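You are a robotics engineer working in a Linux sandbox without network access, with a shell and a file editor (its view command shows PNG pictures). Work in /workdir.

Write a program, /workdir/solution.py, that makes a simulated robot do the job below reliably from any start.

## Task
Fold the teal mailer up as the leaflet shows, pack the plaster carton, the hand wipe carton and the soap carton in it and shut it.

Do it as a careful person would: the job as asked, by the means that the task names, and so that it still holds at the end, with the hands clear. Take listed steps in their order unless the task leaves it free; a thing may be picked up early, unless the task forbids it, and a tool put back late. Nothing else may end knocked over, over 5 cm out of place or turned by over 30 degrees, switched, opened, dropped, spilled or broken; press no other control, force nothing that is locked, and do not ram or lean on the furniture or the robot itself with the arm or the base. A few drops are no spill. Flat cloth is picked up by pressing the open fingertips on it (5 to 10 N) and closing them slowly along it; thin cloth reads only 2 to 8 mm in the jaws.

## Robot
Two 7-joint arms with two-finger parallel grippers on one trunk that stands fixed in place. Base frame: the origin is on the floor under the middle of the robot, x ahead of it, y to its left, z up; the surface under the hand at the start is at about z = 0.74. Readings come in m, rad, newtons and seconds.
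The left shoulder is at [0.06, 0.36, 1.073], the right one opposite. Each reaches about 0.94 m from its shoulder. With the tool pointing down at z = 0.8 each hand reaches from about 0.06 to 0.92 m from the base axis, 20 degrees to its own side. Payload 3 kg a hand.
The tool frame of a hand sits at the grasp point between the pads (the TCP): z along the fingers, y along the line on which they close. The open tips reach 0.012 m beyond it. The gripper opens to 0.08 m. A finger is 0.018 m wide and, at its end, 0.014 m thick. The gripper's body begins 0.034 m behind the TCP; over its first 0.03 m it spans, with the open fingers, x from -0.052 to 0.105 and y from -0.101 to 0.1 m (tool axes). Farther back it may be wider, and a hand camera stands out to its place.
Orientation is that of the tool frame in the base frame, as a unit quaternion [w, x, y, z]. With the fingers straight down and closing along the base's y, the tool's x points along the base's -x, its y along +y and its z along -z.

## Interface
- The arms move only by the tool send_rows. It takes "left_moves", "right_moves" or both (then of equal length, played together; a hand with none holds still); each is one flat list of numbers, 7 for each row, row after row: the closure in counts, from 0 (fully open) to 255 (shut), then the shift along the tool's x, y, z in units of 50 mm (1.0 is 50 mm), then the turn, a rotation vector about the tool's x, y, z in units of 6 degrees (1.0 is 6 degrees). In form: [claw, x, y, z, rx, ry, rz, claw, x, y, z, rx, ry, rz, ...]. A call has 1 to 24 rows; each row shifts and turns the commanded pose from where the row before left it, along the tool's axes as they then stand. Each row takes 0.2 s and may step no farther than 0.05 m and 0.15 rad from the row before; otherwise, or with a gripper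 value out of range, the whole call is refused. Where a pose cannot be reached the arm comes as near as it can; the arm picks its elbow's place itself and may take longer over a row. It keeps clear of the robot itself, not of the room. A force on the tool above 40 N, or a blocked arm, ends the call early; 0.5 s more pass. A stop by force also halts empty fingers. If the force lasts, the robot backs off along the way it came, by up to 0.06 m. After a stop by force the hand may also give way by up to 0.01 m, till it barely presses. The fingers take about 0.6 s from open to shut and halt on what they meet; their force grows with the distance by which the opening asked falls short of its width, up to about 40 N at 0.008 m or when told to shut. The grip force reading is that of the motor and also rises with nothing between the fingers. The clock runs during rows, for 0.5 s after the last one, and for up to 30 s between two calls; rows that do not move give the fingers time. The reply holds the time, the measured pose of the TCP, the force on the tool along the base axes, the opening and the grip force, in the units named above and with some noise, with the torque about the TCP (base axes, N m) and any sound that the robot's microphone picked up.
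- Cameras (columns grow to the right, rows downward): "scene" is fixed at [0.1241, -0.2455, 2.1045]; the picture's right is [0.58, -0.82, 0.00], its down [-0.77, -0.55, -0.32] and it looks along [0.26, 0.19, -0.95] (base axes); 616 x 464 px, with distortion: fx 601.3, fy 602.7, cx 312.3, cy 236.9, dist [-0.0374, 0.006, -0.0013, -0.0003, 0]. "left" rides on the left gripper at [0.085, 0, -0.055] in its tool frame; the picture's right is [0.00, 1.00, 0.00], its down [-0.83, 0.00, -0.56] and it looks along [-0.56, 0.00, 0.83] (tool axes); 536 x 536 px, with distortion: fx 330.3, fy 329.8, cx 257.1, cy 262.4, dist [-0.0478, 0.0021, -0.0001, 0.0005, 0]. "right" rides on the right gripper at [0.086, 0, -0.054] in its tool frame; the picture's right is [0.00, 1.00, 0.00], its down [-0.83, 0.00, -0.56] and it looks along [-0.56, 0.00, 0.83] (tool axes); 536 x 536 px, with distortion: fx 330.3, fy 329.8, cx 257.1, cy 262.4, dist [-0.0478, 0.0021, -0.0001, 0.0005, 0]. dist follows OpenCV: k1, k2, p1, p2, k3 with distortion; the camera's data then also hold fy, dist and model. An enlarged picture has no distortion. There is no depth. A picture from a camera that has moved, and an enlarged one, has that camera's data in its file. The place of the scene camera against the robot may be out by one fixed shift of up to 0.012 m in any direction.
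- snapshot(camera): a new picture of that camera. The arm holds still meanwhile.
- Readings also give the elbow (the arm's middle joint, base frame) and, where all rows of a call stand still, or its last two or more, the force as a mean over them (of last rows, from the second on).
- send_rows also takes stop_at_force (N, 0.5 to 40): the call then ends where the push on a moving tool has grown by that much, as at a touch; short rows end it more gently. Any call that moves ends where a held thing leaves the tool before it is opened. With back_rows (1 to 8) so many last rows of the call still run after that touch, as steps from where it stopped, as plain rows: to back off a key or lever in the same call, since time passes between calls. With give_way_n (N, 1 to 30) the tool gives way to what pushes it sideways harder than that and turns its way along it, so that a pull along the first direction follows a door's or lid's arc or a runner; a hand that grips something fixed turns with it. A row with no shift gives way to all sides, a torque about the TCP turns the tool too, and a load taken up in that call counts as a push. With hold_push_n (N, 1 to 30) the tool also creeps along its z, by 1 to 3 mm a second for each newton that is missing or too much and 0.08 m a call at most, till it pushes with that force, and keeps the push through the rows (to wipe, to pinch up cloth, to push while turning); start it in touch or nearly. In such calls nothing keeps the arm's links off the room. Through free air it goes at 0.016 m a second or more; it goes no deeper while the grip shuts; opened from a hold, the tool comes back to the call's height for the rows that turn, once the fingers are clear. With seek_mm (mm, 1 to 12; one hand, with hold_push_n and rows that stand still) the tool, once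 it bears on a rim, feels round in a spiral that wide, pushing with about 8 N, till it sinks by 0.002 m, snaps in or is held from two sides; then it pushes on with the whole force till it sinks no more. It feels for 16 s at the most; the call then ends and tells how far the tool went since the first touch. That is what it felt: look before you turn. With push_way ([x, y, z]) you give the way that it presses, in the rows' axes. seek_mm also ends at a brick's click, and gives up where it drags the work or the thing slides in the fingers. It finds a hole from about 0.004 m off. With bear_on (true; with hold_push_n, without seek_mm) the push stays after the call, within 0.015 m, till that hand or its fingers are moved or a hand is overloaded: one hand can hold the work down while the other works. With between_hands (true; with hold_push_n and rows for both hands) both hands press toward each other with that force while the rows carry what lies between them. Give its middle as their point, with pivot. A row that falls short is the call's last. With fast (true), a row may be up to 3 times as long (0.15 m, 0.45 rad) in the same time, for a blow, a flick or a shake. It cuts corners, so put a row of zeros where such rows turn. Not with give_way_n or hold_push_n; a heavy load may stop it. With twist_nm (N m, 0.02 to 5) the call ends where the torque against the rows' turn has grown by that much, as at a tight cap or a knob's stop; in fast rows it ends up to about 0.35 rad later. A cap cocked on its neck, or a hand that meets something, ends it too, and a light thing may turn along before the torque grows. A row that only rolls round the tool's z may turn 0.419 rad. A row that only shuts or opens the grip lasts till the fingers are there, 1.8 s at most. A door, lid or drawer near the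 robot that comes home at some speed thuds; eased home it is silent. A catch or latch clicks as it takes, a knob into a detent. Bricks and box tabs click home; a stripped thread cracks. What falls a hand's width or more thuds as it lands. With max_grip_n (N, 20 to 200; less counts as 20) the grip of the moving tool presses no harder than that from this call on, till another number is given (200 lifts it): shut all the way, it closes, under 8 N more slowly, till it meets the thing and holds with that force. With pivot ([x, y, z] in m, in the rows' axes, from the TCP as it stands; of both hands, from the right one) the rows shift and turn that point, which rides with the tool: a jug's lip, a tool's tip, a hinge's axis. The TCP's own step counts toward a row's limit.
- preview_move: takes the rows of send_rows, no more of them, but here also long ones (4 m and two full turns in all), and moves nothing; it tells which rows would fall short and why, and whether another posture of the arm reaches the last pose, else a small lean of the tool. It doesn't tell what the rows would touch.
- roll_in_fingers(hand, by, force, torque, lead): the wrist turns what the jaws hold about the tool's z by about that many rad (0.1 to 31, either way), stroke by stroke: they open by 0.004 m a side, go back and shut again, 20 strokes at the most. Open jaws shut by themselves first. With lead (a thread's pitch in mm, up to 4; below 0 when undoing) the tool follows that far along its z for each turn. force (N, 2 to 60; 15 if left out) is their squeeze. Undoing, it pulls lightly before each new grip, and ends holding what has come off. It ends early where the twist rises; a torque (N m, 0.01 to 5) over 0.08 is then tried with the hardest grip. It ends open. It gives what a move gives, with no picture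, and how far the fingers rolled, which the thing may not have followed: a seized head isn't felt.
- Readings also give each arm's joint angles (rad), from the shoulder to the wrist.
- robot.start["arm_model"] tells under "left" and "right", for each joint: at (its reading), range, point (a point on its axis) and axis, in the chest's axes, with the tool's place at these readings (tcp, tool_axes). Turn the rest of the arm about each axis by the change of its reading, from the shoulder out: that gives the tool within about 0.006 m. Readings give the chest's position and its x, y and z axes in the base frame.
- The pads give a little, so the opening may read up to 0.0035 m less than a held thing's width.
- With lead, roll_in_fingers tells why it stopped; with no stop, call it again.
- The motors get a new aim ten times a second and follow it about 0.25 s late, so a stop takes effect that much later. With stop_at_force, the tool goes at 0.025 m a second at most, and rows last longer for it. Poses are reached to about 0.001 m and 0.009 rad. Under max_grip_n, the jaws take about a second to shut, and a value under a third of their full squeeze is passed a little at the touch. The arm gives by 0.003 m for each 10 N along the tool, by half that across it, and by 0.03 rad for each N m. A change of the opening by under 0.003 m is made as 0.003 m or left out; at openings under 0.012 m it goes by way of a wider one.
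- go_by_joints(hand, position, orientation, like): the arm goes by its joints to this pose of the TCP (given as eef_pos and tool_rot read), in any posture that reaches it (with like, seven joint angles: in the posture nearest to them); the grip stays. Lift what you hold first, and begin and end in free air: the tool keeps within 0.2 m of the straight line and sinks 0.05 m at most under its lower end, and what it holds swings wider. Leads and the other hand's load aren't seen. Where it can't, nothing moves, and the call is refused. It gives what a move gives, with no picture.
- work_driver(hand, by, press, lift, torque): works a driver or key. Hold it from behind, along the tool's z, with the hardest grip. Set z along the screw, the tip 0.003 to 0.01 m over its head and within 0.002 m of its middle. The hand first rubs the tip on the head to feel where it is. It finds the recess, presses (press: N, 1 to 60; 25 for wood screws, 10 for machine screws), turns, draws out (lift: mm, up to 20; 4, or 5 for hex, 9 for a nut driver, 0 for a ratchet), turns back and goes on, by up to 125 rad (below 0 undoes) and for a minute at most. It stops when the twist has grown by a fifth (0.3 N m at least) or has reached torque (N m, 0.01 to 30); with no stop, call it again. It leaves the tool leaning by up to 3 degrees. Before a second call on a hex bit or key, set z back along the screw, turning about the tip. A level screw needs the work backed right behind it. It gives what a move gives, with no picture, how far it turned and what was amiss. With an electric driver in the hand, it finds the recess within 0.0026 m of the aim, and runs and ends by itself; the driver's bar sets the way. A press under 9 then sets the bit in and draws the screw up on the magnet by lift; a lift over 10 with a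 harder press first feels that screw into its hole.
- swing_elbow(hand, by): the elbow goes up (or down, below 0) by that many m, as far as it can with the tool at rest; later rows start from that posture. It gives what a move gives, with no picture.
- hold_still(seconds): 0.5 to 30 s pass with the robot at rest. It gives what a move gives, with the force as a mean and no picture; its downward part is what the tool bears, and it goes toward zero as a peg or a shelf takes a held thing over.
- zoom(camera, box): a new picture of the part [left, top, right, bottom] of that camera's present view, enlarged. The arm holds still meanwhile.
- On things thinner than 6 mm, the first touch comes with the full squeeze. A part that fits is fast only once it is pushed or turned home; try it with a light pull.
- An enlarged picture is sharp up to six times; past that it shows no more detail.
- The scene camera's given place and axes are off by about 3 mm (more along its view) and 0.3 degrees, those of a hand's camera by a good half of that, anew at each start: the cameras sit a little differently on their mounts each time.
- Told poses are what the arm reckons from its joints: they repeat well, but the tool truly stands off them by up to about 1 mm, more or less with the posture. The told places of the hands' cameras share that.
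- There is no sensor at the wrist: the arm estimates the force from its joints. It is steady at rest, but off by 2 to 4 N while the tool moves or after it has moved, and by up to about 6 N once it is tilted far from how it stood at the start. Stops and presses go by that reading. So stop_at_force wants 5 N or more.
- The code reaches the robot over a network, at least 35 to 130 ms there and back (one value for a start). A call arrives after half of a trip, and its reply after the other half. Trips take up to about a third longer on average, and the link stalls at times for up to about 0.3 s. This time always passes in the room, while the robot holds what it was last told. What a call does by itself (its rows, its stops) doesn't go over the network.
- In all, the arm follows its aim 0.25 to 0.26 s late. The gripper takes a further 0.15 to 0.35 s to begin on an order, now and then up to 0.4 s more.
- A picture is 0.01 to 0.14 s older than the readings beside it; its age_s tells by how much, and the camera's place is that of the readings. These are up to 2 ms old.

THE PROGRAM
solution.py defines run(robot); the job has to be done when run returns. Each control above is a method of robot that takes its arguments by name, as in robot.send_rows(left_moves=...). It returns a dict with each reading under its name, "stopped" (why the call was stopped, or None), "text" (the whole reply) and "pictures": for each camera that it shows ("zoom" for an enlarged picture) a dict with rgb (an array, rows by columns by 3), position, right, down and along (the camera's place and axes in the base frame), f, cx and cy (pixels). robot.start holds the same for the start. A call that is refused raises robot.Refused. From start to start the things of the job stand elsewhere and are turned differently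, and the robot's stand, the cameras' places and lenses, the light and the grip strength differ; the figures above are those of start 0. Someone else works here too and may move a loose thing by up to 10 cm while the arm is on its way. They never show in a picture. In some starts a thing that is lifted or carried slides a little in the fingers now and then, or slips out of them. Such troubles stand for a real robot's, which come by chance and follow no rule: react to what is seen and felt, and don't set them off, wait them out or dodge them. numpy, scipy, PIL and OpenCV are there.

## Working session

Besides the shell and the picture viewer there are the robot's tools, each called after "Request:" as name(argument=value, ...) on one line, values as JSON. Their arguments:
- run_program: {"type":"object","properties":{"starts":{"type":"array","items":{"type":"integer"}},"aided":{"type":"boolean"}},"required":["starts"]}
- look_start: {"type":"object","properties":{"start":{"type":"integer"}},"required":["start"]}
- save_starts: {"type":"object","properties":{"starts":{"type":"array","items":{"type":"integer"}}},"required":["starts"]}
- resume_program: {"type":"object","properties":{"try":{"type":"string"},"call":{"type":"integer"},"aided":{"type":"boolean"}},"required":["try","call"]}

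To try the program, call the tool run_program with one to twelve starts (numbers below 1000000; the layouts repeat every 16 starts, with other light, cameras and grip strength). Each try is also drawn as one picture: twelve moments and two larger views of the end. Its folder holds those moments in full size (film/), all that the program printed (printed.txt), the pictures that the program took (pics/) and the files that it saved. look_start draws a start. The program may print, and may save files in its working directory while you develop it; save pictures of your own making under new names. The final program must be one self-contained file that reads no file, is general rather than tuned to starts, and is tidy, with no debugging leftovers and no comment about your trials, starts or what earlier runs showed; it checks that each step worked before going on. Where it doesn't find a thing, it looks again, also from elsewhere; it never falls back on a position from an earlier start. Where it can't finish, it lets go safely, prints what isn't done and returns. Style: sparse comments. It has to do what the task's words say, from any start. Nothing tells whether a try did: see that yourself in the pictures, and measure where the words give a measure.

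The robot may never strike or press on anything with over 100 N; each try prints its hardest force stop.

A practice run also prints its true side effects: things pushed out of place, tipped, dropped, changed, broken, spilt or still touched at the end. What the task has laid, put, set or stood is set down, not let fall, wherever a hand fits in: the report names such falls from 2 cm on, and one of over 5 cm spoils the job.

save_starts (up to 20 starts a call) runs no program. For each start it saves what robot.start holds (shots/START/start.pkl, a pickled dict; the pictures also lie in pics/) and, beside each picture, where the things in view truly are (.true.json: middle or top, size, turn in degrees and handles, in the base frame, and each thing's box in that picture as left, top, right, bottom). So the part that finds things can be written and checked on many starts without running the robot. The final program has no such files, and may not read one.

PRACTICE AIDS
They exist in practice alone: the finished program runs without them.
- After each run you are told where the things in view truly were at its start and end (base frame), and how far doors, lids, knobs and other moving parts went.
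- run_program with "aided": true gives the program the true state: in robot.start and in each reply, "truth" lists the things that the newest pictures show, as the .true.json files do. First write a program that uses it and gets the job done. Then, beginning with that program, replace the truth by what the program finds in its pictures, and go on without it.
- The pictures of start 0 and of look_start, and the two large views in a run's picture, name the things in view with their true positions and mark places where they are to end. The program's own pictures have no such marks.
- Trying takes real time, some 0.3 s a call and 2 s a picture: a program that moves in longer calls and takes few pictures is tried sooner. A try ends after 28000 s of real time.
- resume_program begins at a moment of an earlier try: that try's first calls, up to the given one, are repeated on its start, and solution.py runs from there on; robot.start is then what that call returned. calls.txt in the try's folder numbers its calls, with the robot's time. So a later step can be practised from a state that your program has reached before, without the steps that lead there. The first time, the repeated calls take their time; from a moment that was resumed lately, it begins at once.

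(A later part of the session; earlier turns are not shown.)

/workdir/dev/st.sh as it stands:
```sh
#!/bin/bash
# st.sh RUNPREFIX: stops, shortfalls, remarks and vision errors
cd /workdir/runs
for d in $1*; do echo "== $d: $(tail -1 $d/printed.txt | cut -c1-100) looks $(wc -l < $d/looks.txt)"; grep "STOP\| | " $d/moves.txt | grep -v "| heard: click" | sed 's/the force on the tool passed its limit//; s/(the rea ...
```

Request:
run_program(starts=[8000,8002,8004,8006,8007,8008,8010,8012,8013,8015])

```text
start 8000: the program ran to its end; ended at 801 s after 396 calls; force stops 0; side effects: none; picture: runs/105_start8000/film.png
truly, at the start (base frame, m): teal mailer middle [0.519, -0.082, 0.741], turned 75.0 degrees; plaster carton middle [0.383, -0.421, 0.748], turned 111.0 degrees; teal mailer inside top [0.515, -0.081, 0.743], turned 75.0 degrees; hand wipe carton middle [0.496, -0.496, 0.748], turned 161.0 degrees; soap carton middle [0.415, 0.149, 0.748], turned 72.0 degrees; teal mailer right front ear middle [0.636, 0.014, 0.741], turned to -0.0 degrees (shut 90.0, open 0.0); mailer leaflet middle [0.882, -0.055, 0.873], turned -92.0 degrees; teal mailer front wall middle [0.604, -0.105, 0.741], turned to 0.0 degrees (shut 90.0, open 0.0); teal mailer right outer wall middle [0.554, 0.043, 0.741], turned to -0.0 degrees (shut 90.0, open 0.0); teal mailer left inner wall middle [0.467, -0.269, 0.741], turned to 0.0 degrees (shut 90.0, open 0.0); teal mailer right wall top middle [0.562, 0.075, 0.741], turned to 0.0 degrees (shut 90.0, open 0.0); teal mailer right inner wall middle [0.571, 0.105, 0.741], turned to 0.0 degrees (shut 90.0, open 0.0); teal mailer left wall top middle [0.476, -0.238, 0.741], turned to 0.0 degrees (shut 90.0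, open 0.0); teal mailer left outer wall middle [0.484, -0.207, 0.741], turned to -0.0 degrees (shut 90.0, open 0.0); teal mailer right back ear middle [0.469, 0.06, 0.741], turned to 0.0 degrees (shut 90.0, open 0.0); teal mailer left front ear middle [0.57, -0.224, 0.741], turned to -0.0 degrees (shut 90.0, open 0.0)
truly, at the end (base frame, m): teal mailer left wall top middle [0.416, 0.001, 0.8], turned to 88.5 degrees (shut 90.0, open 0.0); teal mailer lid middle [0.508, -0.031, 0.798], turned to 90.1 degrees (shut 90.0, open 0.0); teal mailer tuck flap middle [0.489, -0.085, 0.771], turned to 89.5 degrees (shut 90.0, open 0.0); teal mailer front wall middle [0.488, -0.087, 0.77], turned to 89.1 degrees (shut 90.0, open 0.0); teal mailer back wall middle [0.528, 0.023, 0.771], turned to 91.2 degrees (shut 90.0, open 0.0); teal mailer right wall top middle [0.6, -0.064, 0.8], turned to 89.1 degrees (shut 90.0, open 0.0); teal mailer left back ear middle [0.427, 0.032, 0.769], turned to 89.5 degrees (shut 90.0, open 0.0); teal mailer left lid wing middle [0.423, -0.002, 0.777], turned to 88.9 degrees (shut 90.0, open 0.0); teal mailer left inner wall middle [0.42, 0.0, 0.771], turned to 90.8 degrees (shut 90.0, open 0.0); teal mailer left outer wall middle [0.413, 0.003, 0.771], turned to 89.5 degrees (shut 90.0, open 0.0); teal mailer right lid wing middle [0.592, -0.062, 0.777], turned to 91.4 degrees (shut 90.0, open 0.0); teal mailer right inner wall middle [0.596, -0.063, 0.771], turned to 90.2 degrees (shut 90.0, open 0.0); teal mailer right outer wall middle [0.603, -0.066, 0.771], turned to 89.5 degrees (shut 90.0, open 0.0); folded staff t-shirt middle [0.538, 0.438, 0.769], turned -89.0 degrees; folded staff t-shirt middle [0.546, 0.441, 0.749], turned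 -91.0 degrees
truly, parts that move: teal mailer right front ear turns from 90 (shut) to 0 (open) degrees: -0 at the start, -28.3 to 148.6 on the way, 89.5 at the end; teal mailer front wall turns from 90 (shut) to 0 (open) degrees: 0 at the start, 0 to 147.1 on the way, 89.1 at the end; teal mailer right outer wall turns from 90 (shut) to 0 (open) degrees: -0 at the start, -0 to 90.4 on the way, 89.5 at the end; teal mailer left inner wall turns from 90 (shut) to 0 (open) degrees: 0 at the start, 0 to 108.9 on the way, 90.8 at the end; teal mailer right wall top turns from 90 (shut) to 0 (open) degrees: 0 at the start, -0.1 to 95.9 on the way, 89.1 at the end; teal mailer right inner wall turns from 90 (shut) to 0 (open) degrees: 0 at the start, 0 to 110.4 on the way, 90.2 at the end; teal mailer left wall top turns from 90 (shut) to 0 (open) degrees: 0 at the start, 0 to 99.3 on the way, 88.5 at the end; teal mailer left outer wall turns from 90 (shut) to 0 (open) degrees: -0 at the start, -0 to 90.4 on the way, 89.5 at the end
done

start 8002: the program ran to its end; ended at 785 s after 392 calls; force stops 0; side effects: none; picture: runs/105_start8002/film.png
truly, at the start (base frame, m): teal mailer middle [0.531, -0.167, 0.741], turned 8.0 degrees; plaster carton middle [0.41, -0.396, 0.748], turned -55.0 degrees; teal mailer inside top [0.531, -0.163, 0.743], turned 8.0 degrees; hand wipe carton middle [0.604, -0.377, 0.748], turned -104.0 degrees; soap carton middle [0.355, 0.201, 0.748], turned 92.0 degrees; teal mailer lid middle [0.508, 0.006, 0.741], turned to -0.0 degrees (shut 90.0, open 0.0); teal mailer tuck flap middle [0.497, 0.088, 0.741], turned to -0.0 degrees (shut 90.0, open 0.0); teal mailer right lid wing middle [0.618, 0.022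, 0.741], turned to 0.0 degrees (shut 90.0, open 0.0); teal mailer back wall middle [0.52, -0.079, 0.741], turned to -0.0 degrees (shut 90.0, open 0.0); teal mailer left front ear middle [0.42, -0.269, 0.741], turned to -0.0 degrees (shut 90.0, open 0.0); teal mailer left lid wing middle [0.398, -0.007, 0.741], turned to 0.0 degrees (shut 90.0, open 0.0); teal mailer right back ear middle [0.642, -0.064, 0.741], turned to 0.0 degrees (shut 90.0, open 0.0); teal mailer left inner wall middle [0.339, -0.192, 0.741], turned to 0.0 degrees (shut 90.0, open 0.0); teal mailer left wall top middle [0.37, -0.188, 0.741], turned to 0.0 degrees (shut 90.0, open 0.0); teal mailer left back ear middle [0.397, -0.097, 0.741], turned to 0.0 degrees (shut 90.0, open 0.0); teal mailer left outer wall middle [0.403, -0.184, 0.741], turned to -0.0 degrees (shut 90.0, open 0.0)
truly, at the end (base frame, m): teal mailer middle [0.507, -0.036, 0.741], turned -19.0 degrees; teal mailer left wall top middle [0.414, -0.005, 0.8], turned to 89.6 degrees (shut 90.0, open 0.0); teal mailer lid middle [0.507, -0.036, 0.798], turned to 90.7 degrees (shut 90.0, open 0.0); teal mailer front wall middle [0.488, -0.093, 0.77], turned to 89.2 degrees (shut 90.0, open 0.0); teal mailer tuck flap middle [0.488, -0.09, 0.77], turned to 88.9 degrees (shut 90.0, open 0.0); teal mailer right wall top middle [0.599, -0.068, 0.8], turned to 89.0 degrees (shut 90.0, open 0.0); teal mailer back wall middle [0.526, 0.019, 0.771], turned to 91.2 degrees (shut 90.0, open 0.0); teal mailer left back ear middle [0.425, 0.026, 0.769], turned to 89.5 degrees (shut 90.0, open 0.0); teal mailer left lid wing middle [0.423, -0.008, 0.776], turned to 91.7 degrees (shut 90.0, open 0.0); teal mailer left inner wall middle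 [0.418, -0.006, 0.771], turned to 89.7 degrees (shut 90.0, open 0.0); teal mailer left outer wall middle [0.411, -0.004, 0.771], turned to 89.5 degrees (shut 90.0, open 0.0); teal mailer right lid wing middle [0.592, -0.066, 0.776], turned to 88.9 degrees (shut 90.0, open 0.0); teal mailer right inner wall middle [0.596, -0.067, 0.771], turned to 90.3 degrees (shut 90.0, open 0.0); teal mailer right outer wall middle [0.602, -0.069, 0.771], turned to 89.5 degrees (shut 90.0, open 0.0); mailer leaflet middle [0.864, 0.028, 0.873], turned -88.0 degrees
truly, parts that move: teal mailer lid turns from 90 (shut) to 0 (open) degrees: -0 at the start, -44.4 to 90.7 on the way, 90.7 at the end; teal mailer tuck flap turns from 90 (shut) to 0 (open) degrees: -0 at the start, -0 to 114.5 on the way, 88.9 at the end; teal mailer right lid wing turns from 90 (shut) to 0 (open) degrees: 0 at the start, 0 to 157.8 on the way, 88.9 at the end; teal mailer back wall turns from 90 (shut) to 0 (open) degrees: -0 at the start, -0.3 to 130.8 on the way, 91.2 at the end; teal mailer left front ear turns from 90 (shut) to 0 (open) degrees: -0 at the start, -32.5 to 149.5 on the way, 89.5 at the end; teal mailer left lid wing turns from 90 (shut) to 0 (open) degrees: 0 at the start, 0 to 155.4 on the way, 91.7 at the end; teal mailer right back ear turns from 90 (shut) to 0 (open) degrees: 0 at the start, 0 to 149.5 on the way, 89.5 at the end; teal mailer left inner wall turns from 90 (shut) to 0 (open) degrees: 0 at the start, 0 to 107.2 on the way, 89.7 at the end
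done

start 8004: the program ran to its end; ended at 864 s after 420 calls; force stops 0; side effects: none; picture: runs/105_start8004/film.png
truly, at the start (base frame, m): teal mailer middle [0.492, -0.251, 0.741], turned -71.0 degrees; plaster carton middle [0.437, -0.51, 0.748], turned -141.0 degrees; teal mailer inside top [0.496, -0.25, 0.743], turned -71.0 degrees; hand wipe carton middle [0.335, -0.358, 0.748], turned 128.0 degrees; soap carton middle [0.343, 0.065, 0.748], turned 94.0 degrees; teal mailer left inner wall middle [0.429, -0.068, 0.741], turned to 0.0 degrees (shut 90.0, open 0.0); teal mailer left wall top middle [0.44, -0.098, 0.741], turned to 0.0 degrees (shut 90.0, open 0.0); teal mailer left back ear middle [0.534, -0.106, 0.741], turned to 0.0 degrees (shut 90.0, open 0.0); teal mailer left outer wall middle [0.45, -0.128, 0.741], turned to -0.0 degrees (shut 90.0, open 0.0); teal mailer left lid wing middle [0.622, -0.089, 0.741], turned to 0.0 degrees (shut 90.0, open 0.0); teal mailer left front ear middle [0.37, -0.163, 0.741], turned to -0.0 degrees (shut 90.0, open 0.0); teal mailer right inner wall middle [0.555, -0.435, 0.741], turned to 0.0 degrees (shut 90.0, open 0.0); teal mailer right front ear middle [0.45, -0.396, 0.741], turned to -0.0 degrees (shut 90.0, open 0.0); teal mailer right wall top middle [0.545, -0.405, 0.741], turned to 0.0 degrees (shut 90.0, open 0.0); teal mailer back wall middle [0.576, -0.223, 0.741], turned to -0.0 degrees (shut 90.0, open 0.0); teal mailer right outer wall middle [0.535, -0.374, 0.741], turned to -0.0 degrees (shut 90.0, open 0.0)
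truly, at the end (base frame, m): teal mailer middle [0.509, -0.029, 0.741], turned -19.0 degrees; teal mailer left wall top middle [0.416, 0.002, 0.8], turned to 88.4 degrees (shut 90.0, open 0.0); teal mailer lid middle [0.509, -0.029, 0.798], turned to 90.5 degrees (shut 90.0, open 0.0); teal mailer front wall middle [0.49, -0.086, 0.77], turned to 89.2 degrees (shut 90.0, open 0.0); teal mailer tuck flap middle [0.491, -0.083, 0.771], turned to 89.1 degrees (shut 90.0, open 0.0); teal mailer back wall middle [0.528, 0.026, 0.771], turned to 91.1 degrees (shut 90.0, open 0.0); teal mailer right wall top middle [0.602, -0.061, 0.8], turned to 87.5 degrees (shut 90.0, open 0.0); teal mailer left back ear middle [0.427, 0.032, 0.769], turned to 89.5 degrees (shut 90.0, open 0.0); teal mailer left lid wing middle [0.425, -0.001, 0.777], turned to 92.2 degrees (shut 90.0, open 0.0); teal mailer left inner wall middle [0.42, 0.0, 0.771], turned to 90.9 degrees (shut 90.0, open 0.0); teal mailer left outer wall middle [0.413, 0.003, 0.771], turned to 89.5 degrees (shut 90.0, open 0.0); teal mailer right inner wall middle [0.598, -0.059, 0.771], turned to 91.8 degrees (shut 90.0, open 0.0); teal mailer right outer wall middle [0.605, -0.062, 0.771], turned to 89.5 degrees (shut 90.0, open 0.0); folded staff t-shirt middle [0.488, 0.438, 0.769], turned -89.0 degrees; folded staff t-shirt middle [0.496, 0.441, 0.749], turned -91.0 degrees; mailer leaflet middle [0.879, -0.234, 0.873], turned -89.0 degrees
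truly, parts that move: teal mailer left inner wall turns from 90 (shut) to 0 (open) degrees: 0 at the start, 0 to 106.5 on the way, 90.9 at the end; teal mailer left wall top turns from 90 (shut) to 0 (open) degrees: 0 at the start, -0.1 to 99.3 on the way, 88.4 at the end; teal mailer left back ear turns from 90 (shut) to 0 (open) degrees: 0 at the start, -0.1 to 150.6 on the way, 89.5 at the end; teal mailer left outer wall turns from 90 (shut) to 0 (open) degrees: -0 at the start, -0 to 90.4 on the way, 89.5 at the end; teal mailer left lid wing turns from 90 (shut) to 0 (open) degrees: 0 at the start, 0 to 156 on the way, 92.2 at the end; teal mailer left front ear turns from 90 (shut) to 0 (open) degrees: -0 at the start, -27.9 to 148.2 on the way, 89.5 at the end; teal mailer right inner wall turns from 90 (shut) to 0 (open) degrees: 0 at the start, 0 to 112.1 on the way, 91.8 at the end; teal mailer right front ear turns from 90 (shut) to 0 (open) degrees: -0 at the start, -27.9 to 152.2 on the way, 89.5 at the end
done

start 8006: the program ran to its end; ended at 909 s after 452 calls; force stops 1, the hardest at 40 N; side effects: none; picture: runs/105_start8006/film.png
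truly, at the start (base frame, m): teal mailer middle [0.467, -0.154, 0.741], turned 28.0 degrees; plaster carton middle [0.4, -0.401, 0.748], turned 119.0 degrees; teal mailer inside top [0.465, -0.15, 0.743], turned 28.0 degrees; hand wipe carton middle [0.525, -0.401, 0.748], turned -84.0 degrees; soap carton middle [0.497, 0.302, 0.748], turned -145.0 degrees; mailer leaflet middle [0.869, -0.056, 0.873], turned -91.0 degrees; teal mailer left front ear middle [0.4, -0.289, 0.741], turned to -0.0 degrees (shut 90.0, open 0.0); teal mailer right inner wall middle [0.638, -0.061, 0.741], turned to 0.0 degrees (shut 90.0, open 0.0); teal mailer right wall top middle [0.61, -0.076, 0.741], turned to 0.0 degrees (shut 90.0, open 0.0); teal mailer right back ear middle [0.534, -0.019, 0.741], turned to 0.0 degrees (shut 90.0, open 0.0); teal mailer right outer wall middle [0.581, -0.092, 0.741], turned to -0.0 degrees (shut 90.0, open 0.0); teal mailer front wall middle [0.509, -0.231, 0.741], turned to 0.0 degrees (shut 90.0, open 0.0); teal mailer left wall top middle [0.325, -0.231, 0.741], turned to 0.0 degrees (shut 90.0, open 0.0); teal mailer left outer wall middle [0.353, -0.216, 0.741], turned to -0.0 degrees (shut 90.0, open 0.0); teal mailer left inner wall middle [0.297, -0.246, 0.741], turned to 0.0 degrees (shut 90.0, open 0.0); teal mailer right lid wing middle [0.481, 0.053, 0.741], turned to 0.0 degrees (shut 90.0, open 0.0)
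truly, at the end (base frame, m): teal mailer middle [0.508, -0.037, 0.741], turned -16.0 degrees; teal mailer left wall top middle [0.415, -0.009, 0.8], turned to 90.3 degrees (shut 90.0, open 0.0); teal mailer lid middle [0.509, -0.036, 0.798], turned to 91.1 degrees (shut 90.0, open 0.0); teal mailer front wall middle [0.492, -0.094, 0.77], turned to 89.3 degrees (shut 90.0, open 0.0); teal mailer tuck flap middle [0.493, -0.09, 0.771], turned to 88.4 degrees (shut 90.0, open 0.0); teal mailer back wall middle [0.525, 0.02, 0.771], turned to 90.5 degrees (shut 90.0, open 0.0); teal mailer right wall top middle [0.602, -0.064, 0.8], turned to 87.7 degrees (shut 90.0, open 0.0); teal mailer left lid wing middle [0.423, -0.011, 0.777], turned to 91.5 degrees (shut 90.0, open 0.0); teal mailer left inner wall middle [0.418, -0.01, 0.771], turned to 89.0 degrees (shut 90.0, open 0.0); teal mailer left outer wall middle [0.411, -0.008, 0.771], turned to 89.5 degrees (shut 90.0, open 0.0); teal mailer right lid wing middle [0.594, -0.061, 0.777], turned to 91.4 degrees (shut 90.0, open 0.0); teal mailer right inner wall middle [0.599, -0.063, 0.771], turned to 91.6 degrees (shut 90.0, open 0.0); teal mailer right outer wall middle [0.605, -0.065, 0.771], turned to 89.5 degrees (shut 90.0, open 0.0); mailer leaflet middle [0.869, -0.056, 0.873], turned -91.0 degrees
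truly, parts that move: teal mailer left front ear turns from 90 (shut) to 0 (open) degrees: -0 at the start, -28.1 to 149.9 on the way, 89.5 at the end; teal mailer right inner wall turns from 90 (shut) to 0 (open) degrees: 0 at the start, 0 to 110.5 on the way, 91.6 at the end; teal mailer right wall top turns from 90 (shut) to 0 (open) degrees: 0 at the start, -0.1 to 90.1 on the way, 87.7 at the end; teal mailer right back ear turns from 90 (shut) to 0 (open) degrees: 0 at the start, 0 to 148.6 on the way, 89.5 at the end; teal mailer right outer wall turns from 90 (shut) to 0 (open) degrees: -0 at the start, -0 to 90.4 on the way, 89.5 at the end; teal mailer front wall turns from 90 (shut) to 0 (open) degrees: 0 at the start, 0 to 147 on the way, 89.3 at the end; teal mailer left wall top turns from 90 (shut) to 0 (open) degrees: 0 at the start, -0.1 to 99.3 on the way, 90.3 at the end; teal mailer left outer wall turns from 90 (shut) to 0 (open) degrees: -0 at the start, -0 to 90.4 on the way, 89.5 at the end
done

start 8007: the program ran to its end; ended at 791 s after 395 calls; force stops 0; side effects: none; picture: runs/105_start8007/film.png
truly, at the start (base frame, m): teal mailer middle [0.449, -0.073, 0.741], turned -60.0 degrees; plaster carton middle [0.388, -0.347, 0.748], turned -44.0 degrees; teal mailer inside top [0.452, -0.071, 0.743], turned -60.0 degrees; hand wipe carton middle [0.628, -0.316, 0.748], turned -43.0 degrees; soap carton middle [0.631, 0.228, 0.748], turned 107.0 degrees; teal mailer right inner wall middle [0.546, -0.241, 0.741], turned to 0.0 degrees (shut 90.0, open 0.0); teal mailer left lid wing middle [0.546, 0.111, 0.741], turned to 0.0 degrees (shut 90.0, open 0.0); teal mailer right wall top middle [0.53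, -0.214, 0.741], turned to 0.0 degrees (shut 90.0, open 0.0); teal mailer left back ear middle [0.462, 0.077, 0.741], turned to 0.0 degrees (shut 90.0, open 0.0); teal mailer right outer wall middle [0.514, -0.186, 0.741], turned to -0.0 degrees (shut 90.0, open 0.0); teal mailer right front ear middle [0.436, -0.223, 0.741], turned to -0.0 degrees (shut 90.0, open 0.0); teal mailer lid middle [0.6, 0.014, 0.741], turned to -0.0 degrees (shut 90.0, open 0.0); teal mailer tuck flap middle [0.672, 0.056, 0.741], turned to -0.0 degrees (shut 90.0, open 0.0); teal mailer right back ear middle [0.586, -0.137, 0.741], turned to 0.0 degrees (shut 90.0, open 0.0); teal mailer back wall middle [0.525, -0.029, 0.741], turned to -0.0 degrees (shut 90.0, open 0.0); teal mailer left wall top middle [0.368, 0.068, 0.741], turned to 0.0 degrees (shut 90.0, open 0.0)
truly, at the end (base frame, m): teal mailer left wall top middle [0.416, -0.002, 0.8], turned to 89.7 degrees (shut 90.0, open 0.0); teal mailer lid middle [0.508, -0.034, 0.797], turned to 91.1 degrees (shut 90.0, open 0.0); teal mailer front wall middle [0.489, -0.09, 0.77], turned to 89.2 degrees (shut 90.0, open 0.0); teal mailer tuck flap middle [0.49, -0.088, 0.769], turned to 88.4 degrees (shut 90.0, open 0.0); teal mailer right wall top middle [0.6, -0.067, 0.8], turned to 86.8 degrees (shut 90.0, open 0.0); teal mailer back wall middle [0.527, 0.021, 0.771], turned to 91.2 degrees (shut 90.0, open 0.0); teal mailer left back ear middle [0.427, 0.028, 0.769], turned to 89.5 degrees (shut 90.0, open 0.0); teal mailer left lid wing middle [0.423, -0.005, 0.776], turned to 89.1 degrees (shut 90.0, open 0.0); teal mailer left inner wall middle [0.42, -0.003, 0.771], turned to 89.6 degrees (shut 90.0, open 0.0); teal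 mailer left outer wall middle [0.413, -0.001, 0.771], turned to 89.5 degrees (shut 90.0, open 0.0); teal mailer right lid wing middle [0.593, -0.064, 0.776], turned to 89.0 degrees (shut 90.0, open 0.0); teal mailer right inner wall middle [0.597, -0.065, 0.771], turned to 92.5 degrees (shut 90.0, open 0.0); teal mailer right outer wall middle [0.604, -0.068, 0.771], turned to 89.5 degrees (shut 90.0, open 0.0); mailer leaflet middle [0.867, 0.12, 0.873], turned -85.0 degrees
truly, parts that move: teal mailer right inner wall turns from 90 (shut) to 0 (open) degrees: 0 at the start, 0 to 111.4 on the way, 92.5 at the end; teal mailer left lid wing turns from 90 (shut) to 0 (open) degrees: 0 at the start, 0 to 157.4 on the way, 89.1 at the end; teal mailer right wall top turns from 90 (shut) to 0 (open) degrees: 0 at the start, -0.1 to 91.2 on the way, 86.8 at the end; teal mailer left back ear turns from 90 (shut) to 0 (open) degrees: 0 at the start, -0.1 to 150.9 on the way, 89.5 at the end; teal mailer right outer wall turns from 90 (shut) to 0 (open) degrees: -0 at the start, -0 to 90.4 on the way, 89.5 at the end; teal mailer right front ear turns from 90 (shut) to 0 (open) degrees: -0 at the start, -27.9 to 149.3 on the way, 89.5 at the end; teal mailer lid turns from 90 (shut) to 0 (open) degrees: -0 at the start, -47.9 to 91.1 on the way, 91.1 at the end; teal mailer tuck flap turns from 90 (shut) to 0 (open) degrees: -0 at the start, -0 to 117.1 on the way, 88.4 at the end
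done

start 8008: the program ran to its end; ended at 842 s after 399 calls; force stops 0; side effects: none; picture: runs/105_start8008/film.png
truly, at the start (base frame, m): teal mailer middle [0.533, -0.064, 0.741], turned 48.0 degrees; plaster carton middle [0.389, -0.408, 0.748], turned 109.0 degrees; teal mailer inside top [0.53, -0.062, 0.743], turned 48.0 degrees; hand wipe carton middle [0.491, -0.402, 0.748], turned -72.0 degrees; soap carton middle [0.397, 0.225, 0.748], turned 8.0 degrees; teal mailer right lid wing middle [0.477, 0.136, 0.741], turned to 0.0 degrees (shut 90.0, open 0.0); teal mailer right back ear middle [0.551, 0.085, 0.741], turned to 0.0 degrees (shut 90.0, open 0.0); teal mailer back wall middle [0.467, -0.005, 0.741], turned to -0.0 degrees (shut 90.0, open 0.0); teal mailer lid middle [0.403, 0.053, 0.741], turned to -0.0 degrees (shut 90.0, open 0.0); teal mailer tuck flap middle [0.342, 0.108, 0.741], turned to -0.0 degrees (shut 90.0, open 0.0); teal mailer right outer wall middle [0.62, 0.032, 0.741], turned to -0.0 degrees (shut 90.0, open 0.0); teal mailer right wall top middle [0.642, 0.056, 0.741], turned to 0.0 degrees (shut 90.0, open 0.0); teal mailer left lid wing middle [0.328, -0.029, 0.741], turned to 0.0 degrees (shut 90.0, open 0.0); teal mailer right inner wall middle [0.663, 0.079, 0.741], turned to 0.0 degrees (shut 90.0, open 0.0); teal mailer left back ear middle [0.385, -0.098, 0.741], turned to 0.0 degrees (shut 90.0, open 0.0); teal mailer right front ear middle [0.68, -0.031, 0.741], turned to -0.0 degrees (shut 90.0, open 0.0)
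truly, at the end (base frame, m): teal mailer middle [0.512, -0.028, 0.741], turned -20.0 degrees; teal mailer left wall top middle [0.42, 0.005, 0.8], turned to 90.2 degrees (shut 90.0, open 0.0); teal mailer lid middle [0.512, -0.028, 0.798], turned to 90.0 degrees (shut 90.0, open 0.0); teal mailer tuck flap middle [0.493, -0.081, 0.771], turned to 89.6 degrees (shut 90.0, open 0.0); teal mailer front wall middle [0.492, -0.084, 0.77], turned to 89.2 degrees (shut 90.0, open 0.0); teal mailer back wall middle [0.532, 0.027, 0.771], turned to 91.2 degrees (shut 90.0, open 0.0); teal mailer right wall top middle [0.604, -0.061, 0.8], turned to 87.0 degrees (shut 90.0, open 0.0); teal mailer left back ear middle [0.431, 0.035, 0.769], turned to 89.5 degrees (shut 90.0, open 0.0); teal mailer left lid wing middle [0.428, 0.001, 0.777], turned to 91.8 degrees (shut 90.0, open 0.0); teal mailer left inner wall middle [0.424, 0.003, 0.771], turned to 89.1 degrees (shut 90.0, open 0.0); teal mailer left outer wall middle [0.417, 0.006, 0.771], turned to 89.5 degrees (shut 90.0, open 0.0); teal mailer right lid wing middle [0.595, -0.058, 0.777], turned to 93.1 degrees (shut 90.0, open 0.0); teal mailer right inner wall middle [0.601, -0.06, 0.771], turned to 92.3 degrees (shut 90.0, open 0.0); teal mailer right outer wall middle [0.607, -0.062, 0.771], turned to 89.5 degrees (shut 90.0, open 0.0); folded staff t-shirt middle [0.488, 0.438, 0.769], turned -89.0 degrees; folded staff t-shirt middle [0.496, 0.441, 0.749], turned -91.0 degrees
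truly, parts that move: teal mailer right lid wing turns from 90 (shut) to 0 (open) degrees: 0 at the start, 0 to 157.7 on the way, 93.1 at the end; teal mailer right back ear turns from 90 (shut) to 0 (open) degrees: 0 at the start, 0 to 148.1 on the way, 89.5 at the end; teal mailer back wall turns from 90 (shut) to 0 (open) degrees: -0 at the start, -0.3 to 131.9 on the way, 91.2 at the end; teal mailer lid turns from 90 (shut) to 0 (open) degrees: -0 at the start, -45.8 to 90 on the way, 90 at the end; teal mailer tuck flap turns from 90 (shut) to 0 (open) degrees: -0 at the start, -0 to 117 on the way, 89.6 at the end; teal mailer right outer wall turns from 90 (shut) to 0 (open) degrees: -0 at the start, -0 to 90.4 on the way, 89.5 at the end; teal mailer right wall top turns from 90 (shut) to 0 (open) degrees: 0 at the start, -0.1 to 90.2 on the way, 87 at the end; teal mailer left lid wing turns from 90 (shut) to 0 (open) degrees: 0 at the start, 0 to 155.5 on the way, 91.8 at the end
done

start 8010: the program ran to its end; ended at 824 s after 416 calls; force stops 0; side effects: none; picture: runs/105_start8010/film.png
truly, at the start (base frame, m): teal mailer middle [0.51, 0.03, 0.741], turned -59.0 degrees; plaster carton middle [0.722, -0.198, 0.748], turned -153.0 degrees; teal mailer inside top [0.514, 0.032, 0.743], turned -59.0 degrees; hand wipe carton middle [0.451, -0.237, 0.748], turned -57.0 degrees; soap carton middle [0.539, 0.354, 0.748], turned -158.0 degrees; teal mailer right inner wall middle [0.61, -0.137, 0.741], turned to 0.0 degrees (shut 90.0, open 0.0); teal mailer right wall top middle [0.593, -0.109, 0.741], turned to 0.0 degrees (shut 90.0, open 0.0); teal mailer right outer wall middle [0.577, -0.081, 0.741], turned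 to -0.0 degrees (shut 90.0, open 0.0); teal mailer right front ear middle [0.499, -0.12, 0.741], turned to -0.0 degrees (shut 90.0, open 0.0); teal mailer right back ear middle [0.648, -0.031, 0.741], turned to 0.0 degrees (shut 90.0, open 0.0); teal mailer left lid wing middle [0.604, 0.215, 0.741], turned to 0.0 degrees (shut 90.0, open 0.0); teal mailer left back ear middle [0.521, 0.181, 0.741], turned to 0.0 degrees (shut 90.0, open 0.0); teal mailer right lid wing middle [0.718, 0.025, 0.741], turned to 0.0 degrees (shut 90.0, open 0.0); teal mailer lid middle [0.66, 0.12, 0.741], turned to -0.0 degrees (shut 90.0, open 0.0); teal mailer tuck flap middle [0.731, 0.162, 0.741], turned to -0.0 degrees (shut 90.0, open 0.0); teal mailer left wall top middle [0.427, 0.17, 0.741], turned to 0.0 degrees (shut 90.0, open 0.0)
truly, at the end (base frame, m): teal mailer middle [0.512, -0.033, 0.741], turned -19.0 degrees; teal mailer left wall top middle [0.42, -0.001, 0.799], turned to 92.0 degrees (shut 90.0, open 0.0); teal mailer lid middle [0.513, -0.032, 0.798], turned to 90.2 degrees (shut 90.0, open 0.0); teal mailer front wall middle [0.493, -0.089, 0.77], turned to 89.1 degrees (shut 90.0, open 0.0); teal mailer tuck flap middle [0.494, -0.086, 0.771], turned to 89.3 degrees (shut 90.0, open 0.0); teal mailer back wall middle [0.532, 0.022, 0.771], turned to 91.2 degrees (shut 90.0, open 0.0); teal mailer right wall top middle [0.605, -0.065, 0.8], turned to 87.0 degrees (shut 90.0, open 0.0); teal mailer left back ear middle [0.431, 0.03, 0.769], turned to 89.5 degrees (shut 90.0, open 0.0); teal mailer left lid wing middle [0.428, -0.004, 0.777], turned to 91.4 degrees (shut 90.0, open 0.0); teal mailer left inner wall middle [0.424, -0.002, 0.771], turned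 to 87.3 degrees (shut 90.0, open 0.0); teal mailer left outer wall middle [0.417, 0.0, 0.771], turned to 89.5 degrees (shut 90.0, open 0.0); teal mailer right lid wing middle [0.596, -0.062, 0.777], turned to 92.2 degrees (shut 90.0, open 0.0); teal mailer right inner wall middle [0.601, -0.063, 0.771], turned to 92.3 degrees (shut 90.0, open 0.0); teal mailer right outer wall middle [0.608, -0.066, 0.771], turned to 89.5 degrees (shut 90.0, open 0.0)
truly, parts that move: teal mailer right inner wall turns from 90 (shut) to 0 (open) degrees: 0 at the start, 0 to 111.9 on the way, 92.3 at the end; teal mailer right wall top turns from 90 (shut) to 0 (open) degrees: 0 at the start, -0.1 to 91.4 on the way, 87 at the end; teal mailer right outer wall turns from 90 (shut) to 0 (open) degrees: -0 at the start, -0 to 90.4 on the way, 89.5 at the end; teal mailer right front ear turns from 90 (shut) to 0 (open) degrees: -0 at the start, -28 to 150.2 on the way, 89.5 at the end; teal mailer right back ear turns from 90 (shut) to 0 (open) degrees: 0 at the start, 0 to 146.2 on the way, 89.5 at the end; teal mailer left lid wing turns from 90 (shut) to 0 (open) degrees: 0 at the start, 0 to 155.1 on the way, 91.4 at the end; teal mailer left back ear turns from 90 (shut) to 0 (open) degrees: 0 at the start, 0 to 147.9 on the way, 89.5 at the end; teal mailer right lid wing turns from 90 (shut) to 0 (open) degrees: 0 at the start, 0 to 156.3 on the way, 92.2 at the end
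setting the hand wipe carton aside: stopped in row 8 (right hand): the held thing left the tool; the commanded pose is now the measured one
done

start 8012: the program ran to its end; ended at 787 s after 399 calls; force stops 0; side effects: none; picture: runs/105_start8012/film.png
truly, at the start (base frame, m): teal mailer middle [0.569, 0.09, 0.741], turned -17.0 degrees; plaster carton middle [0.465, -0.186, 0.748], turned -11.0 degrees; teal mailer inside top [0.57, 0.093, 0.743], turned -17.0 degrees; hand wipe carton middle [0.658, -0.238, 0.748], turned -52.0 degrees; soap carton middle [0.441, 0.366, 0.748], turned 22.0 degrees; teal mailer lid middle [0.619, 0.257, 0.741], turned to -0.0 degrees (shut 90.0, open 0.0); teal mailer tuck flap middle [0.643, 0.336, 0.741], turned to -0.0 degrees (shut 90.0, open 0.0); teal mailer left lid wing middle [0.514, 0.29, 0.741], turned to 0.0 degrees (shut 90.0, open 0.0); teal mailer back wall middle [0.595, 0.174, 0.741], turned to -0.0 degrees (shut 90.0, open 0.0); teal mailer left back ear middle [0.476, 0.208, 0.741], turned to 0.0 degrees (shut 90.0, open 0.0); teal mailer right lid wing middle [0.726, 0.226, 0.741], turned to 0.0 degrees (shut 90.0, open 0.0); teal mailer right back ear middle [0.712, 0.137, 0.741], turned to 0.0 degrees (shut 90.0, open 0.0); teal mailer left outer wall middle [0.445, 0.127, 0.741], turned to -0.0 degrees (shut 90.0, open 0.0); teal mailer left wall top middle [0.414, 0.136, 0.741], turned to 0.0 degrees (shut 90.0, open 0.0); teal mailer front wall middle [0.544, 0.006, 0.741], turned to 0.0 degrees (shut 90.0, open 0.0); teal mailer left inner wall middle [0.383, 0.146, 0.741], turned to 0.0 degrees (shut 90.0, open 0.0)
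truly, at the end (base frame, m): teal mailer middle [0.509, -0.035, 0.741], turned -20.0 degrees; teal mailer left wall top middle [0.417, -0.002, 0.8], turned to 90.2 degrees (shut 90.0, open 0.0); teal mailer lid middle [0.509, -0.034, 0.797], turned to 91.0 degrees (shut 90.0, open 0.0); teal mailer front wall middle [0.489, -0.09, 0.77], turned to 89.4 degrees (shut 90.0, open 0.0); teal mailer tuck flap middle [0.49, -0.088, 0.77], turned to 88.5 degrees (shut 90.0, open 0.0); teal mailer right wall top middle [0.601, -0.067, 0.8], turned to 89.2 degrees (shut 90.0, open 0.0); teal mailer back wall middle [0.529, 0.021, 0.771], turned to 91.0 degrees (shut 90.0, open 0.0); teal mailer left back ear middle [0.428, 0.029, 0.769], turned to 89.5 degrees (shut 90.0, open 0.0); teal mailer left lid wing middle [0.426, -0.005, 0.776], turned to 92.1 degrees (shut 90.0, open 0.0); teal mailer left inner wall middle [0.421, -0.003, 0.771], turned to 89.1 degrees (shut 90.0, open 0.0); teal mailer left outer wall middle [0.414, -0.001, 0.771], turned to 89.5 degrees (shut 90.0, open 0.0); teal mailer right lid wing middle [0.593, -0.064, 0.776], turned to 92.9 degrees (shut 90.0, open 0.0); teal mailer right inner wall middle [0.598, -0.066, 0.771], turned to 90.1 degrees (shut 90.0, open 0.0); teal mailer right outer wall middle [0.605, -0.068, 0.771], turned to 89.5 degrees (shut 90.0, open 0.0)
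truly, parts that move: teal mailer lid turns from 90 (shut) to 0 (open) degrees: -0 at the start, -47.6 to 91 on the way, 91 at the end; teal mailer tuck flap turns from 90 (shut) to 0 (open) degrees: -0 at the start, -0 to 114.9 on the way, 88.5 at the end; teal mailer left lid wing turns from 90 (shut) to 0 (open) degrees: 0 at the start, 0 to 155.9 on the way, 92.1 at the end; teal mailer back wall turns from 90 (shut) to 0 (open) degrees: -0 at the start, -0.3 to 134.3 on the way, 91 at the end; teal mailer left back ear turns from 90 (shut) to 0 (open) degrees: 0 at the start, -0.3 to 149.6 on the way, 89.5 at the end; teal mailer right lid wing turns from 90 (shut) to 0 (open) degrees: 0 at the start, 0 to 157.4 on the way, 92.9 at the end; teal mailer right back ear turns from 90 (shut) to 0 (open) degrees: 0 at the start, -0.3 to 145.5 on the way, 89.5 at the end; teal mailer left outer wall turns from 90 (shut) to 0 (open) degrees: -0 at the start, -0 to 90.4 on the way, 89.5 at the end
done

start 8013: the program ran to its end; ended at 842 s after 428 calls; force stops 1, the hardest at 40 N; side effects: none; picture: runs/105_start8013/film.png
truly, at the start (base frame, m): teal mailer middle [0.502, -0.188, 0.741], turned -4.0 degrees; plaster carton middle [0.44, -0.409, 0.748], turned 51.0 degrees; teal mailer inside top [0.502, -0.184, 0.743], turned -4.0 degrees; hand wipe carton middle [0.551, -0.38, 0.748], turned -34.0 degrees; soap carton middle [0.475, 0.256, 0.748], turned -96.0 degrees; teal mailer tuck flap middle [0.519, 0.069, 0.741], turned to -0.0 degrees (shut 90.0, open 0.0); teal mailer lid middle [0.513, -0.014, 0.741], turned to -0.0 degrees (shut 90.0, open 0.0); teal mailer left lid wing middle [0.403, -0.006, 0.741], turned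 to 0.0 degrees (shut 90.0, open 0.0); teal mailer right lid wing middle [0.624, -0.02, 0.741], turned to 0.0 degrees (shut 90.0, open 0.0); teal mailer back wall middle [0.508, -0.1, 0.741], turned to -0.0 degrees (shut 90.0, open 0.0); teal mailer left front ear middle [0.373, -0.266, 0.741], turned to -0.0 degrees (shut 90.0, open 0.0); teal mailer left back ear middle [0.384, -0.093, 0.741], turned to 0.0 degrees (shut 90.0, open 0.0); teal mailer front wall middle [0.496, -0.276, 0.741], turned to 0.0 degrees (shut 90.0, open 0.0); teal mailer right back ear middle [0.631, -0.11, 0.741], turned to 0.0 degrees (shut 90.0, open 0.0); teal mailer left outer wall middle [0.372, -0.18, 0.741], turned to -0.0 degrees (shut 90.0, open 0.0); teal mailer left wall top middle [0.34, -0.177, 0.741], turned to -0.0 degrees (shut 90.0, open 0.0)
truly, at the end (base frame, m): teal mailer middle [0.51, -0.03, 0.741], turned -18.0 degrees; teal mailer left wall top middle [0.416, 0.0, 0.8], turned to 87.7 degrees (shut 90.0, open 0.0); teal mailer lid middle [0.51, -0.029, 0.798], turned to 90.4 degrees (shut 90.0, open 0.0); teal mailer front wall middle [0.491, -0.086, 0.77], turned to 89.2 degrees (shut 90.0, open 0.0); teal mailer tuck flap middle [0.492, -0.083, 0.771], turned to 89.2 degrees (shut 90.0, open 0.0); teal mailer back wall middle [0.527, 0.026, 0.771], turned to 91.2 degrees (shut 90.0, open 0.0); teal mailer left back ear middle [0.426, 0.031, 0.769], turned to 89.5 degrees (shut 90.0, open 0.0); teal mailer right wall top middle [0.603, -0.059, 0.8], turned to 88.3 degrees (shut 90.0, open 0.0); teal mailer left lid wing middle [0.425, -0.003, 0.777], turned to 93.4 degrees (shut 90.0, open 0.0); teal mailer left inner wall middle [0.42, -0.001, 0.771], turned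 to 91.6 degrees (shut 90.0, open 0.0); teal mailer left outer wall middle [0.413, 0.001, 0.771], turned to 89.5 degrees (shut 90.0, open 0.0); teal mailer right lid wing middle [0.594, -0.057, 0.777], turned to 91.5 degrees (shut 90.0, open 0.0); teal mailer right inner wall middle [0.599, -0.058, 0.771], turned to 91.0 degrees (shut 90.0, open 0.0); teal mailer right outer wall middle [0.606, -0.06, 0.771], turned to 89.5 degrees (shut 90.0, open 0.0)
truly, parts that move: teal mailer tuck flap turns from 90 (shut) to 0 (open) degrees: -0 at the start, -0 to 114.7 on the way, 89.2 at the end; teal mailer lid turns from 90 (shut) to 0 (open) degrees: -0 at the start, -46 to 90.4 on the way, 90.4 at the end; teal mailer left lid wing turns from 90 (shut) to 0 (open) degrees: 0 at the start, 0 to 158 on the way, 93.4 at the end; teal mailer right lid wing turns from 90 (shut) to 0 (open) degrees: 0 at the start, 0 to 155.1 on the way, 91.5 at the end; teal mailer back wall turns from 90 (shut) to 0 (open) degrees: -0 at the start, -0.3 to 130 on the way, 91.2 at the end; teal mailer left front ear turns from 90 (shut) to 0 (open) degrees: -0 at the start, -30.4 to 150.1 on the way, 89.5 at the end; teal mailer left back ear turns from 90 (shut) to 0 (open) degrees: 0 at the start, -0.1 to 150.8 on the way, 89.5 at the end; teal mailer front wall turns from 90 (shut) to 0 (open) degrees: 0 at the start, 0 to 147.5 on the way, 89.2 at the end
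setting the plaster carton aside: the plaster carton is not held across its width
done

start 8015: the program ran to its end; ended at 826 s after 404 calls; force stops 0; side effects: none; picture: runs/105_start8015/film.png
truly, at the start (base frame, m): teal mailer middle [0.655, 0.027, 0.741], turned 85.0 degrees; plaster carton middle [0.376, -0.29, 0.748], turned -79.0 degrees; teal mailer inside top [0.651, 0.027, 0.743], turned 85.0 degrees; hand wipe carton middle [0.555, -0.274, 0.748], turned -132.0 degrees; soap carton middle [0.409, 0.231, 0.748], turned 110.0 degrees; teal mailer right wall top middle [0.67, 0.188, 0.741], turned to 0.0 degrees (shut 90.0, open 0.0); teal mailer right outer wall middle [0.667, 0.156, 0.741], turned to -0.0 degrees (shut 90.0, open 0.0); teal mailer right inner wall middle [0.673, 0.22, 0.741], turned to 0.0 degrees (shut 90.0, open 0.0); teal mailer left inner wall middle [0.638, -0.167, 0.741], turned to 0.0 degrees (shut 90.0, open 0.0); teal mailer right back ear middle [0.58, 0.158, 0.741], turned to 0.0 degrees (shut 90.0, open 0.0); teal mailer right front ear middle [0.753, 0.142, 0.741], turned to -0.0 degrees (shut 90.0, open 0.0); teal mailer left wall top middle [0.641, -0.135, 0.741], turned to 0.0 degrees (shut 90.0, open 0.0); teal mailer left outer wall middle [0.644, -0.103, 0.741], turned to -0.0 degrees (shut 90.0, open 0.0); teal mailer right lid wing middle [0.491, 0.153, 0.741], turned to 0.0 degrees (shut 90.0, open 0.0); teal mailer back wall middle [0.568, 0.035, 0.741], turned to -0.0 degrees (shut 90.0, open 0.0); teal mailer left front ear middle [0.73, -0.104, 0.741], turned to -0.0 degrees (shut 90.0, open 0.0)
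truly, at the end (base frame, m): teal mailer middle [0.512, -0.029, 0.741], turned -19.0 degrees; teal mailer left wall top middle [0.42, 0.003, 0.8], turned to 88.1 degrees (shut 90.0, open 0.0); teal mailer lid middle [0.512, -0.029, 0.797], turned to 90.9 degrees (shut 90.0, open 0.0); teal mailer front wall middle [0.493, -0.085, 0.77], turned to 89.2 degrees (shut 90.0, open 0.0); teal mailer tuck flap middle [0.494, -0.083, 0.77], turned to 88.7 degrees (shut 90.0, open 0.0); teal mailer back wall middle [0.532, 0.026, 0.771], turned to 91.2 degrees (shut 90.0, open 0.0); teal mailer right wall top middle [0.605, -0.061, 0.8], turned to 87.8 degrees (shut 90.0, open 0.0); teal mailer left back ear middle [0.431, 0.033, 0.769], turned to 89.5 degrees (shut 90.0, open 0.0); teal mailer left lid wing middle [0.428, 0.0, 0.776], turned to 91.1 degrees (shut 90.0, open 0.0); teal mailer left inner wall middle [0.424, 0.002, 0.771], turned to 91.2 degrees (shut 90.0, open 0.0); teal mailer left outer wall middle [0.417, 0.004, 0.771], turned to 89.5 degrees (shut 90.0, open 0.0); teal mailer right lid wing middle [0.596, -0.059, 0.776], turned to 92.0 degrees (shut 90.0, open 0.0); teal mailer right inner wall middle [0.601, -0.06, 0.771], turned to 91.5 degrees (shut 90.0, open 0.0); teal mailer right outer wall middle [0.608, -0.063, 0.771], turned to 89.5 degrees (shut 90.0, open 0.0)
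truly, parts that move: teal mailer right wall top turns from 90 (shut) to 0 (open) degrees: 0 at the start, -0.1 to 95 on the way, 87.8 at the end; teal mailer right outer wall turns from 90 (shut) to 0 (open) degrees: -0 at the start, -0 to 90.4 on the way, 89.5 at the end; teal mailer right inner wall turns from 90 (shut) to 0 (open) degrees: 0 at the start, 0 to 111.7 on the way, 91.5 at the end; teal mailer left inner wall turns from 90 (shut) to 0 (open) degrees: 0 at the start, 0 to 110.6 on the way, 91.2 at the end; teal mailer right back ear turns from 90 (shut) to 0 (open) degrees: 0 at the start, 0 to 145.1 on the way, 89.5 at the end; teal mailer right front ear turns from 90 (shut) to 0 (open) degrees: -0 at the start, -31.1 to 150.9 on the way, 89.5 at the end; teal mailer left wall top turns from 90 (shut) to 0 (open) degrees: 0 at the start, -0.1 to 99.1 on the way, 88.1 at the end; teal mailer left outer wall turns from 90 (shut) to 0 (open) degrees: -0 at the start, -0 to 90.4 on the way, 89.5 at the end
setting the plaster carton aside: the plaster carton is not held across its width
done
```

```bash
cd /workdir; cp solution.py tmp/solution_105_dev.py; rm -rf tmp/src_105; cp -r src tmp/src_105; W=200 bash dev/st.sh 105; for r in 8013 8015; do echo; grep -n "pick\|park\|rake\|feel\|let_go\|withdraw" runs/105_start$r/moves.txt | head -24 | cut -c1-130; done
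```

```text
== 105_start8000: done looks 23
258 t537 elbows_out:236 l[-403  -68  303] e4.0 F[ 1 -3  1] o80 r[ 308 -163  130] e1.0 F[-2  0  0] o80 | right hand out of reach, : row 1
== 105_start8002: done looks 23
== 105_start8004: done looks 24
286 t604 pack:1354 r[261   3  50] e2.5 F[-1  0  1] o36 STOP stopped in row 13 (right hand): the held thing left the tool; the commanded pose is now th
409 t843 shut_lid:1413 l[13 78 36] e2.6 F[0 1 0] o0 r[ -1 -35  89] e2.1 F[0 1 1] o42 STOP stopped in row 7 (right hand): the held thing left the tool; the commanded pose is now the
== 105_start8006: done looks 24
250 t522 lock_side:1291 r[96 -4 29] e9.9 F[-1 -2  3] o26 STOP stopped in row 1 (right hand):  at 40 N 
== 105_start8007: done looks 22
258 t535 elbows_out:236 l[-402  -74  300] e1.1 F[-1 -2 -1] o80 r[ 317 -155  131] e1.1 F[ 0 -1  1] o80 | right hand out of reach, : row 1
== 105_start8008: done looks 23
== 105_start8010: done looks 22
27 t44 elbows_out:236 l[-373  156  300] e0.7 F[ 1 -1  0] o80 r[ 200 -187  130] e0.7 F[0 1 0] o80 | right hand out of reach, : row 1
35 t54 park:995 r[ 399 -132   48] e11.4 F[-2  0  0] o0 STOP stopped in row 8 (right hand): the held thing left the tool; the commanded pose is now the
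== 105_start8012: done looks 22
== 105_start8013: done looks 23
163 t305 fold_back:1177 l[-49  43  48] e9.2 F[1 4 8] o0 r[-51 -35  16] e7.9 F[-9 -6 20] o1 STOP stopped in row 12 (right hand):  at 40 N (the readin
== 105_start8015: done looks 23
374 t761 carry:1203 l[ -6 -73  52] e1.4 F[ 1  0 -1] o3 | the left wrist leant on something, up to 4 N

7:13 t23 pick:968 l[-76 396 300] e0.2 F[-1  0  0] o80 r[ -48 -225  131] e1.1 F[ 2  0 -2] o80
8:15 t24 pick:976 r[ -47 -225   85] e0.4 F[ 3  2 -1] o80
9:17 t26 pick:980 r[ -47 -224   78] e0.3 F[ 3  1 -2] o58
11:19 t31 pick:983 r[ -47 -225   20] e0.5 F[ 1  0 -2] o0
12:20 t32 let_go:256 l[-76 396 300] e0.3 F[-1 -1 -1] o80 r[ -47 -225   20] e0.5 F[ 1  0 -2] o0
13:21 t37 withdraw:246 r[ -47 -225  271] e1.3 F[ 2  0 -2] o0
15:25 t44 pick:968 l[-76 396 300] e0.5 F[ 0  1 -1] o80 r[  61 -188  131] e1.2 F[ 1  1 -3] o80
16:27 t45 pick:976 r[  61 -188   86] e1.0 F[ 2  0 -1] o80
17:29 t47 pick:980 r[  61 -189   79] e0.8 F[ 0 -1 -1] o60
19:31 t52 pick:983 r[  61 -189   21] e1.4 F[ 0  0 -2] o46
20:32 t53 pick:989 r[  61 -189   50] e1.6 F[ 1  0 -3] o46
21:33 t54 park:995 r[ 183 -237   49] e1.5 F[ 1  0 -3] o46
22:34 t56 park:996 r[ 183 -237   22] e1.3 F[ 2  0 -1] o46
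23:35 t58 park:997 r[ 183 -237   22] e1.0 F[ 1  0 -1] o80
24:36 t58 park:998 r[ 183 -237   90] e0.5 F[ 1  0 -2] o80
25:38 t60 pick:968 l[-76 396 300] e0.2 F[-1 -2 -1] o80 r[ 183 -238  270] e0.5 F[ 2  0 -2] o80
26:39 t64 pick:968 l[-55 443 130] e0.2 F[-2  0 -1] o80 r[ -27 -402  302] e1.7 F[ 0  2 -3] o80
27:41 t65 pick:976 l[-53 441  85] e0.8 F[-2 -1  0] o80
28:43 t66 pick:980 l[-52 441  79] e1.3 F[-2  0 -2] o56
30:45 t71 pick:983 l[-52 441  21] e1.3 F[-2  0 -1] o43
31:46 t72 pick:989 l[-53 442  49] e1.4 F[-1  0 -2] o43
32:47 t75 park:995 l[-138  439   48] e1.0 F[-2 -2 -2] o43
33:48 t76 park:996 l[-138  440   21] e1.3 F[-1 -1 -3] o43
34:49 t78 park:997 l[-138  440   21] e1.3 F[-1  0 -2] o80

6:12 t23 pick:968 l[380 242 300] e0.7 F[-1  1  0] o80 r[-341  251  131] e0.8 F[1 0 1] o80
10:17 t33 pick:976 r[-340  250   85] e0.4 F[ 1 -2  1] o80
11:19 t35 pick:980 r[-342  251   78] e0.4 F[ 1 -1  1] o58
13:21 t40 pick:983 r[-342  250   21] e0.8 F[ 0 -2  1] o0
14:22 t41 let_go:256 l[379 242 300] e0.4 F[-1  0  0] o80 r[-342  250   21] e0.8 F[ 0 -2  1] o0
15:23 t46 withdraw:246 r[-342  251  272] e1.6 F[ 0 -1 -1] o0
18:28 t53 pick:968 l[380 242 300] e0.5 F[-1  1 -1] o80 r[-308   73  131] e1.0 F[ 0 -1  1] o80
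19:30 t54 pick:976 r[-309   73   86] e1.1 F[ 0 -2  1] o80
20:32 t56 pick:980 r[-309   73   79] e1.2 F[2 0 0] o60
22:34 t61 pick:983 r[-309   72   21] e1.1 F[ 1 -1  0] o46
23:35 t62 pick:989 r[-308   73   50] e1.6 F[0 0 0] o46
24:36 t64 park:995 r[-387  -70   50] e2.2 F[ 0 -1 -1] o46
25:37 t65 park:996 r[-388  -70   22] e1.3 F[ 0 -1 -1] o46
26:38 t67 park:997 r[-388  -70   22] e1.1 F[ 0 -1  0] o80
27:39 t68 park:998 r[-388  -70   91] e1.4 F[0 0 1] o80
28:41 t70 pick:968 l[379 241 300] e0.3 F[-1  2  0] o80 r[-388  -70  271] e1.3 F[ 0 -1  0] o80
29:42 t74 pick:968 l[380 242 300] e0.3 F[-2  1  0] o80 r[-256  257  131] e1.4 F[ 0 -1  2] o80
30:44 t75 pick:976 r[-255  257   86] e1.0 F[0 0 2] o80
31:46 t76 pick:980 r[-255  257   79] e1.1 F[ 1 -1  1] o58
33:48 t81 pick:983 r[-255  257   21] e1.2 F[0 0 1] o42
34:49 t82 pick:989 r[-255  257   50] e1.7 F[ 0 -1  0] o42
35:50 t85 park:995 r[-475  224   50] e1.8 F[2 0 1] o42
36:51 t86 park:996 r[-475  223   23] e1.8 F[ 0 -1  1] o42
37:52 t88 park:997 r[-475  224   23] e1.8 F[0 0 1] o80
```

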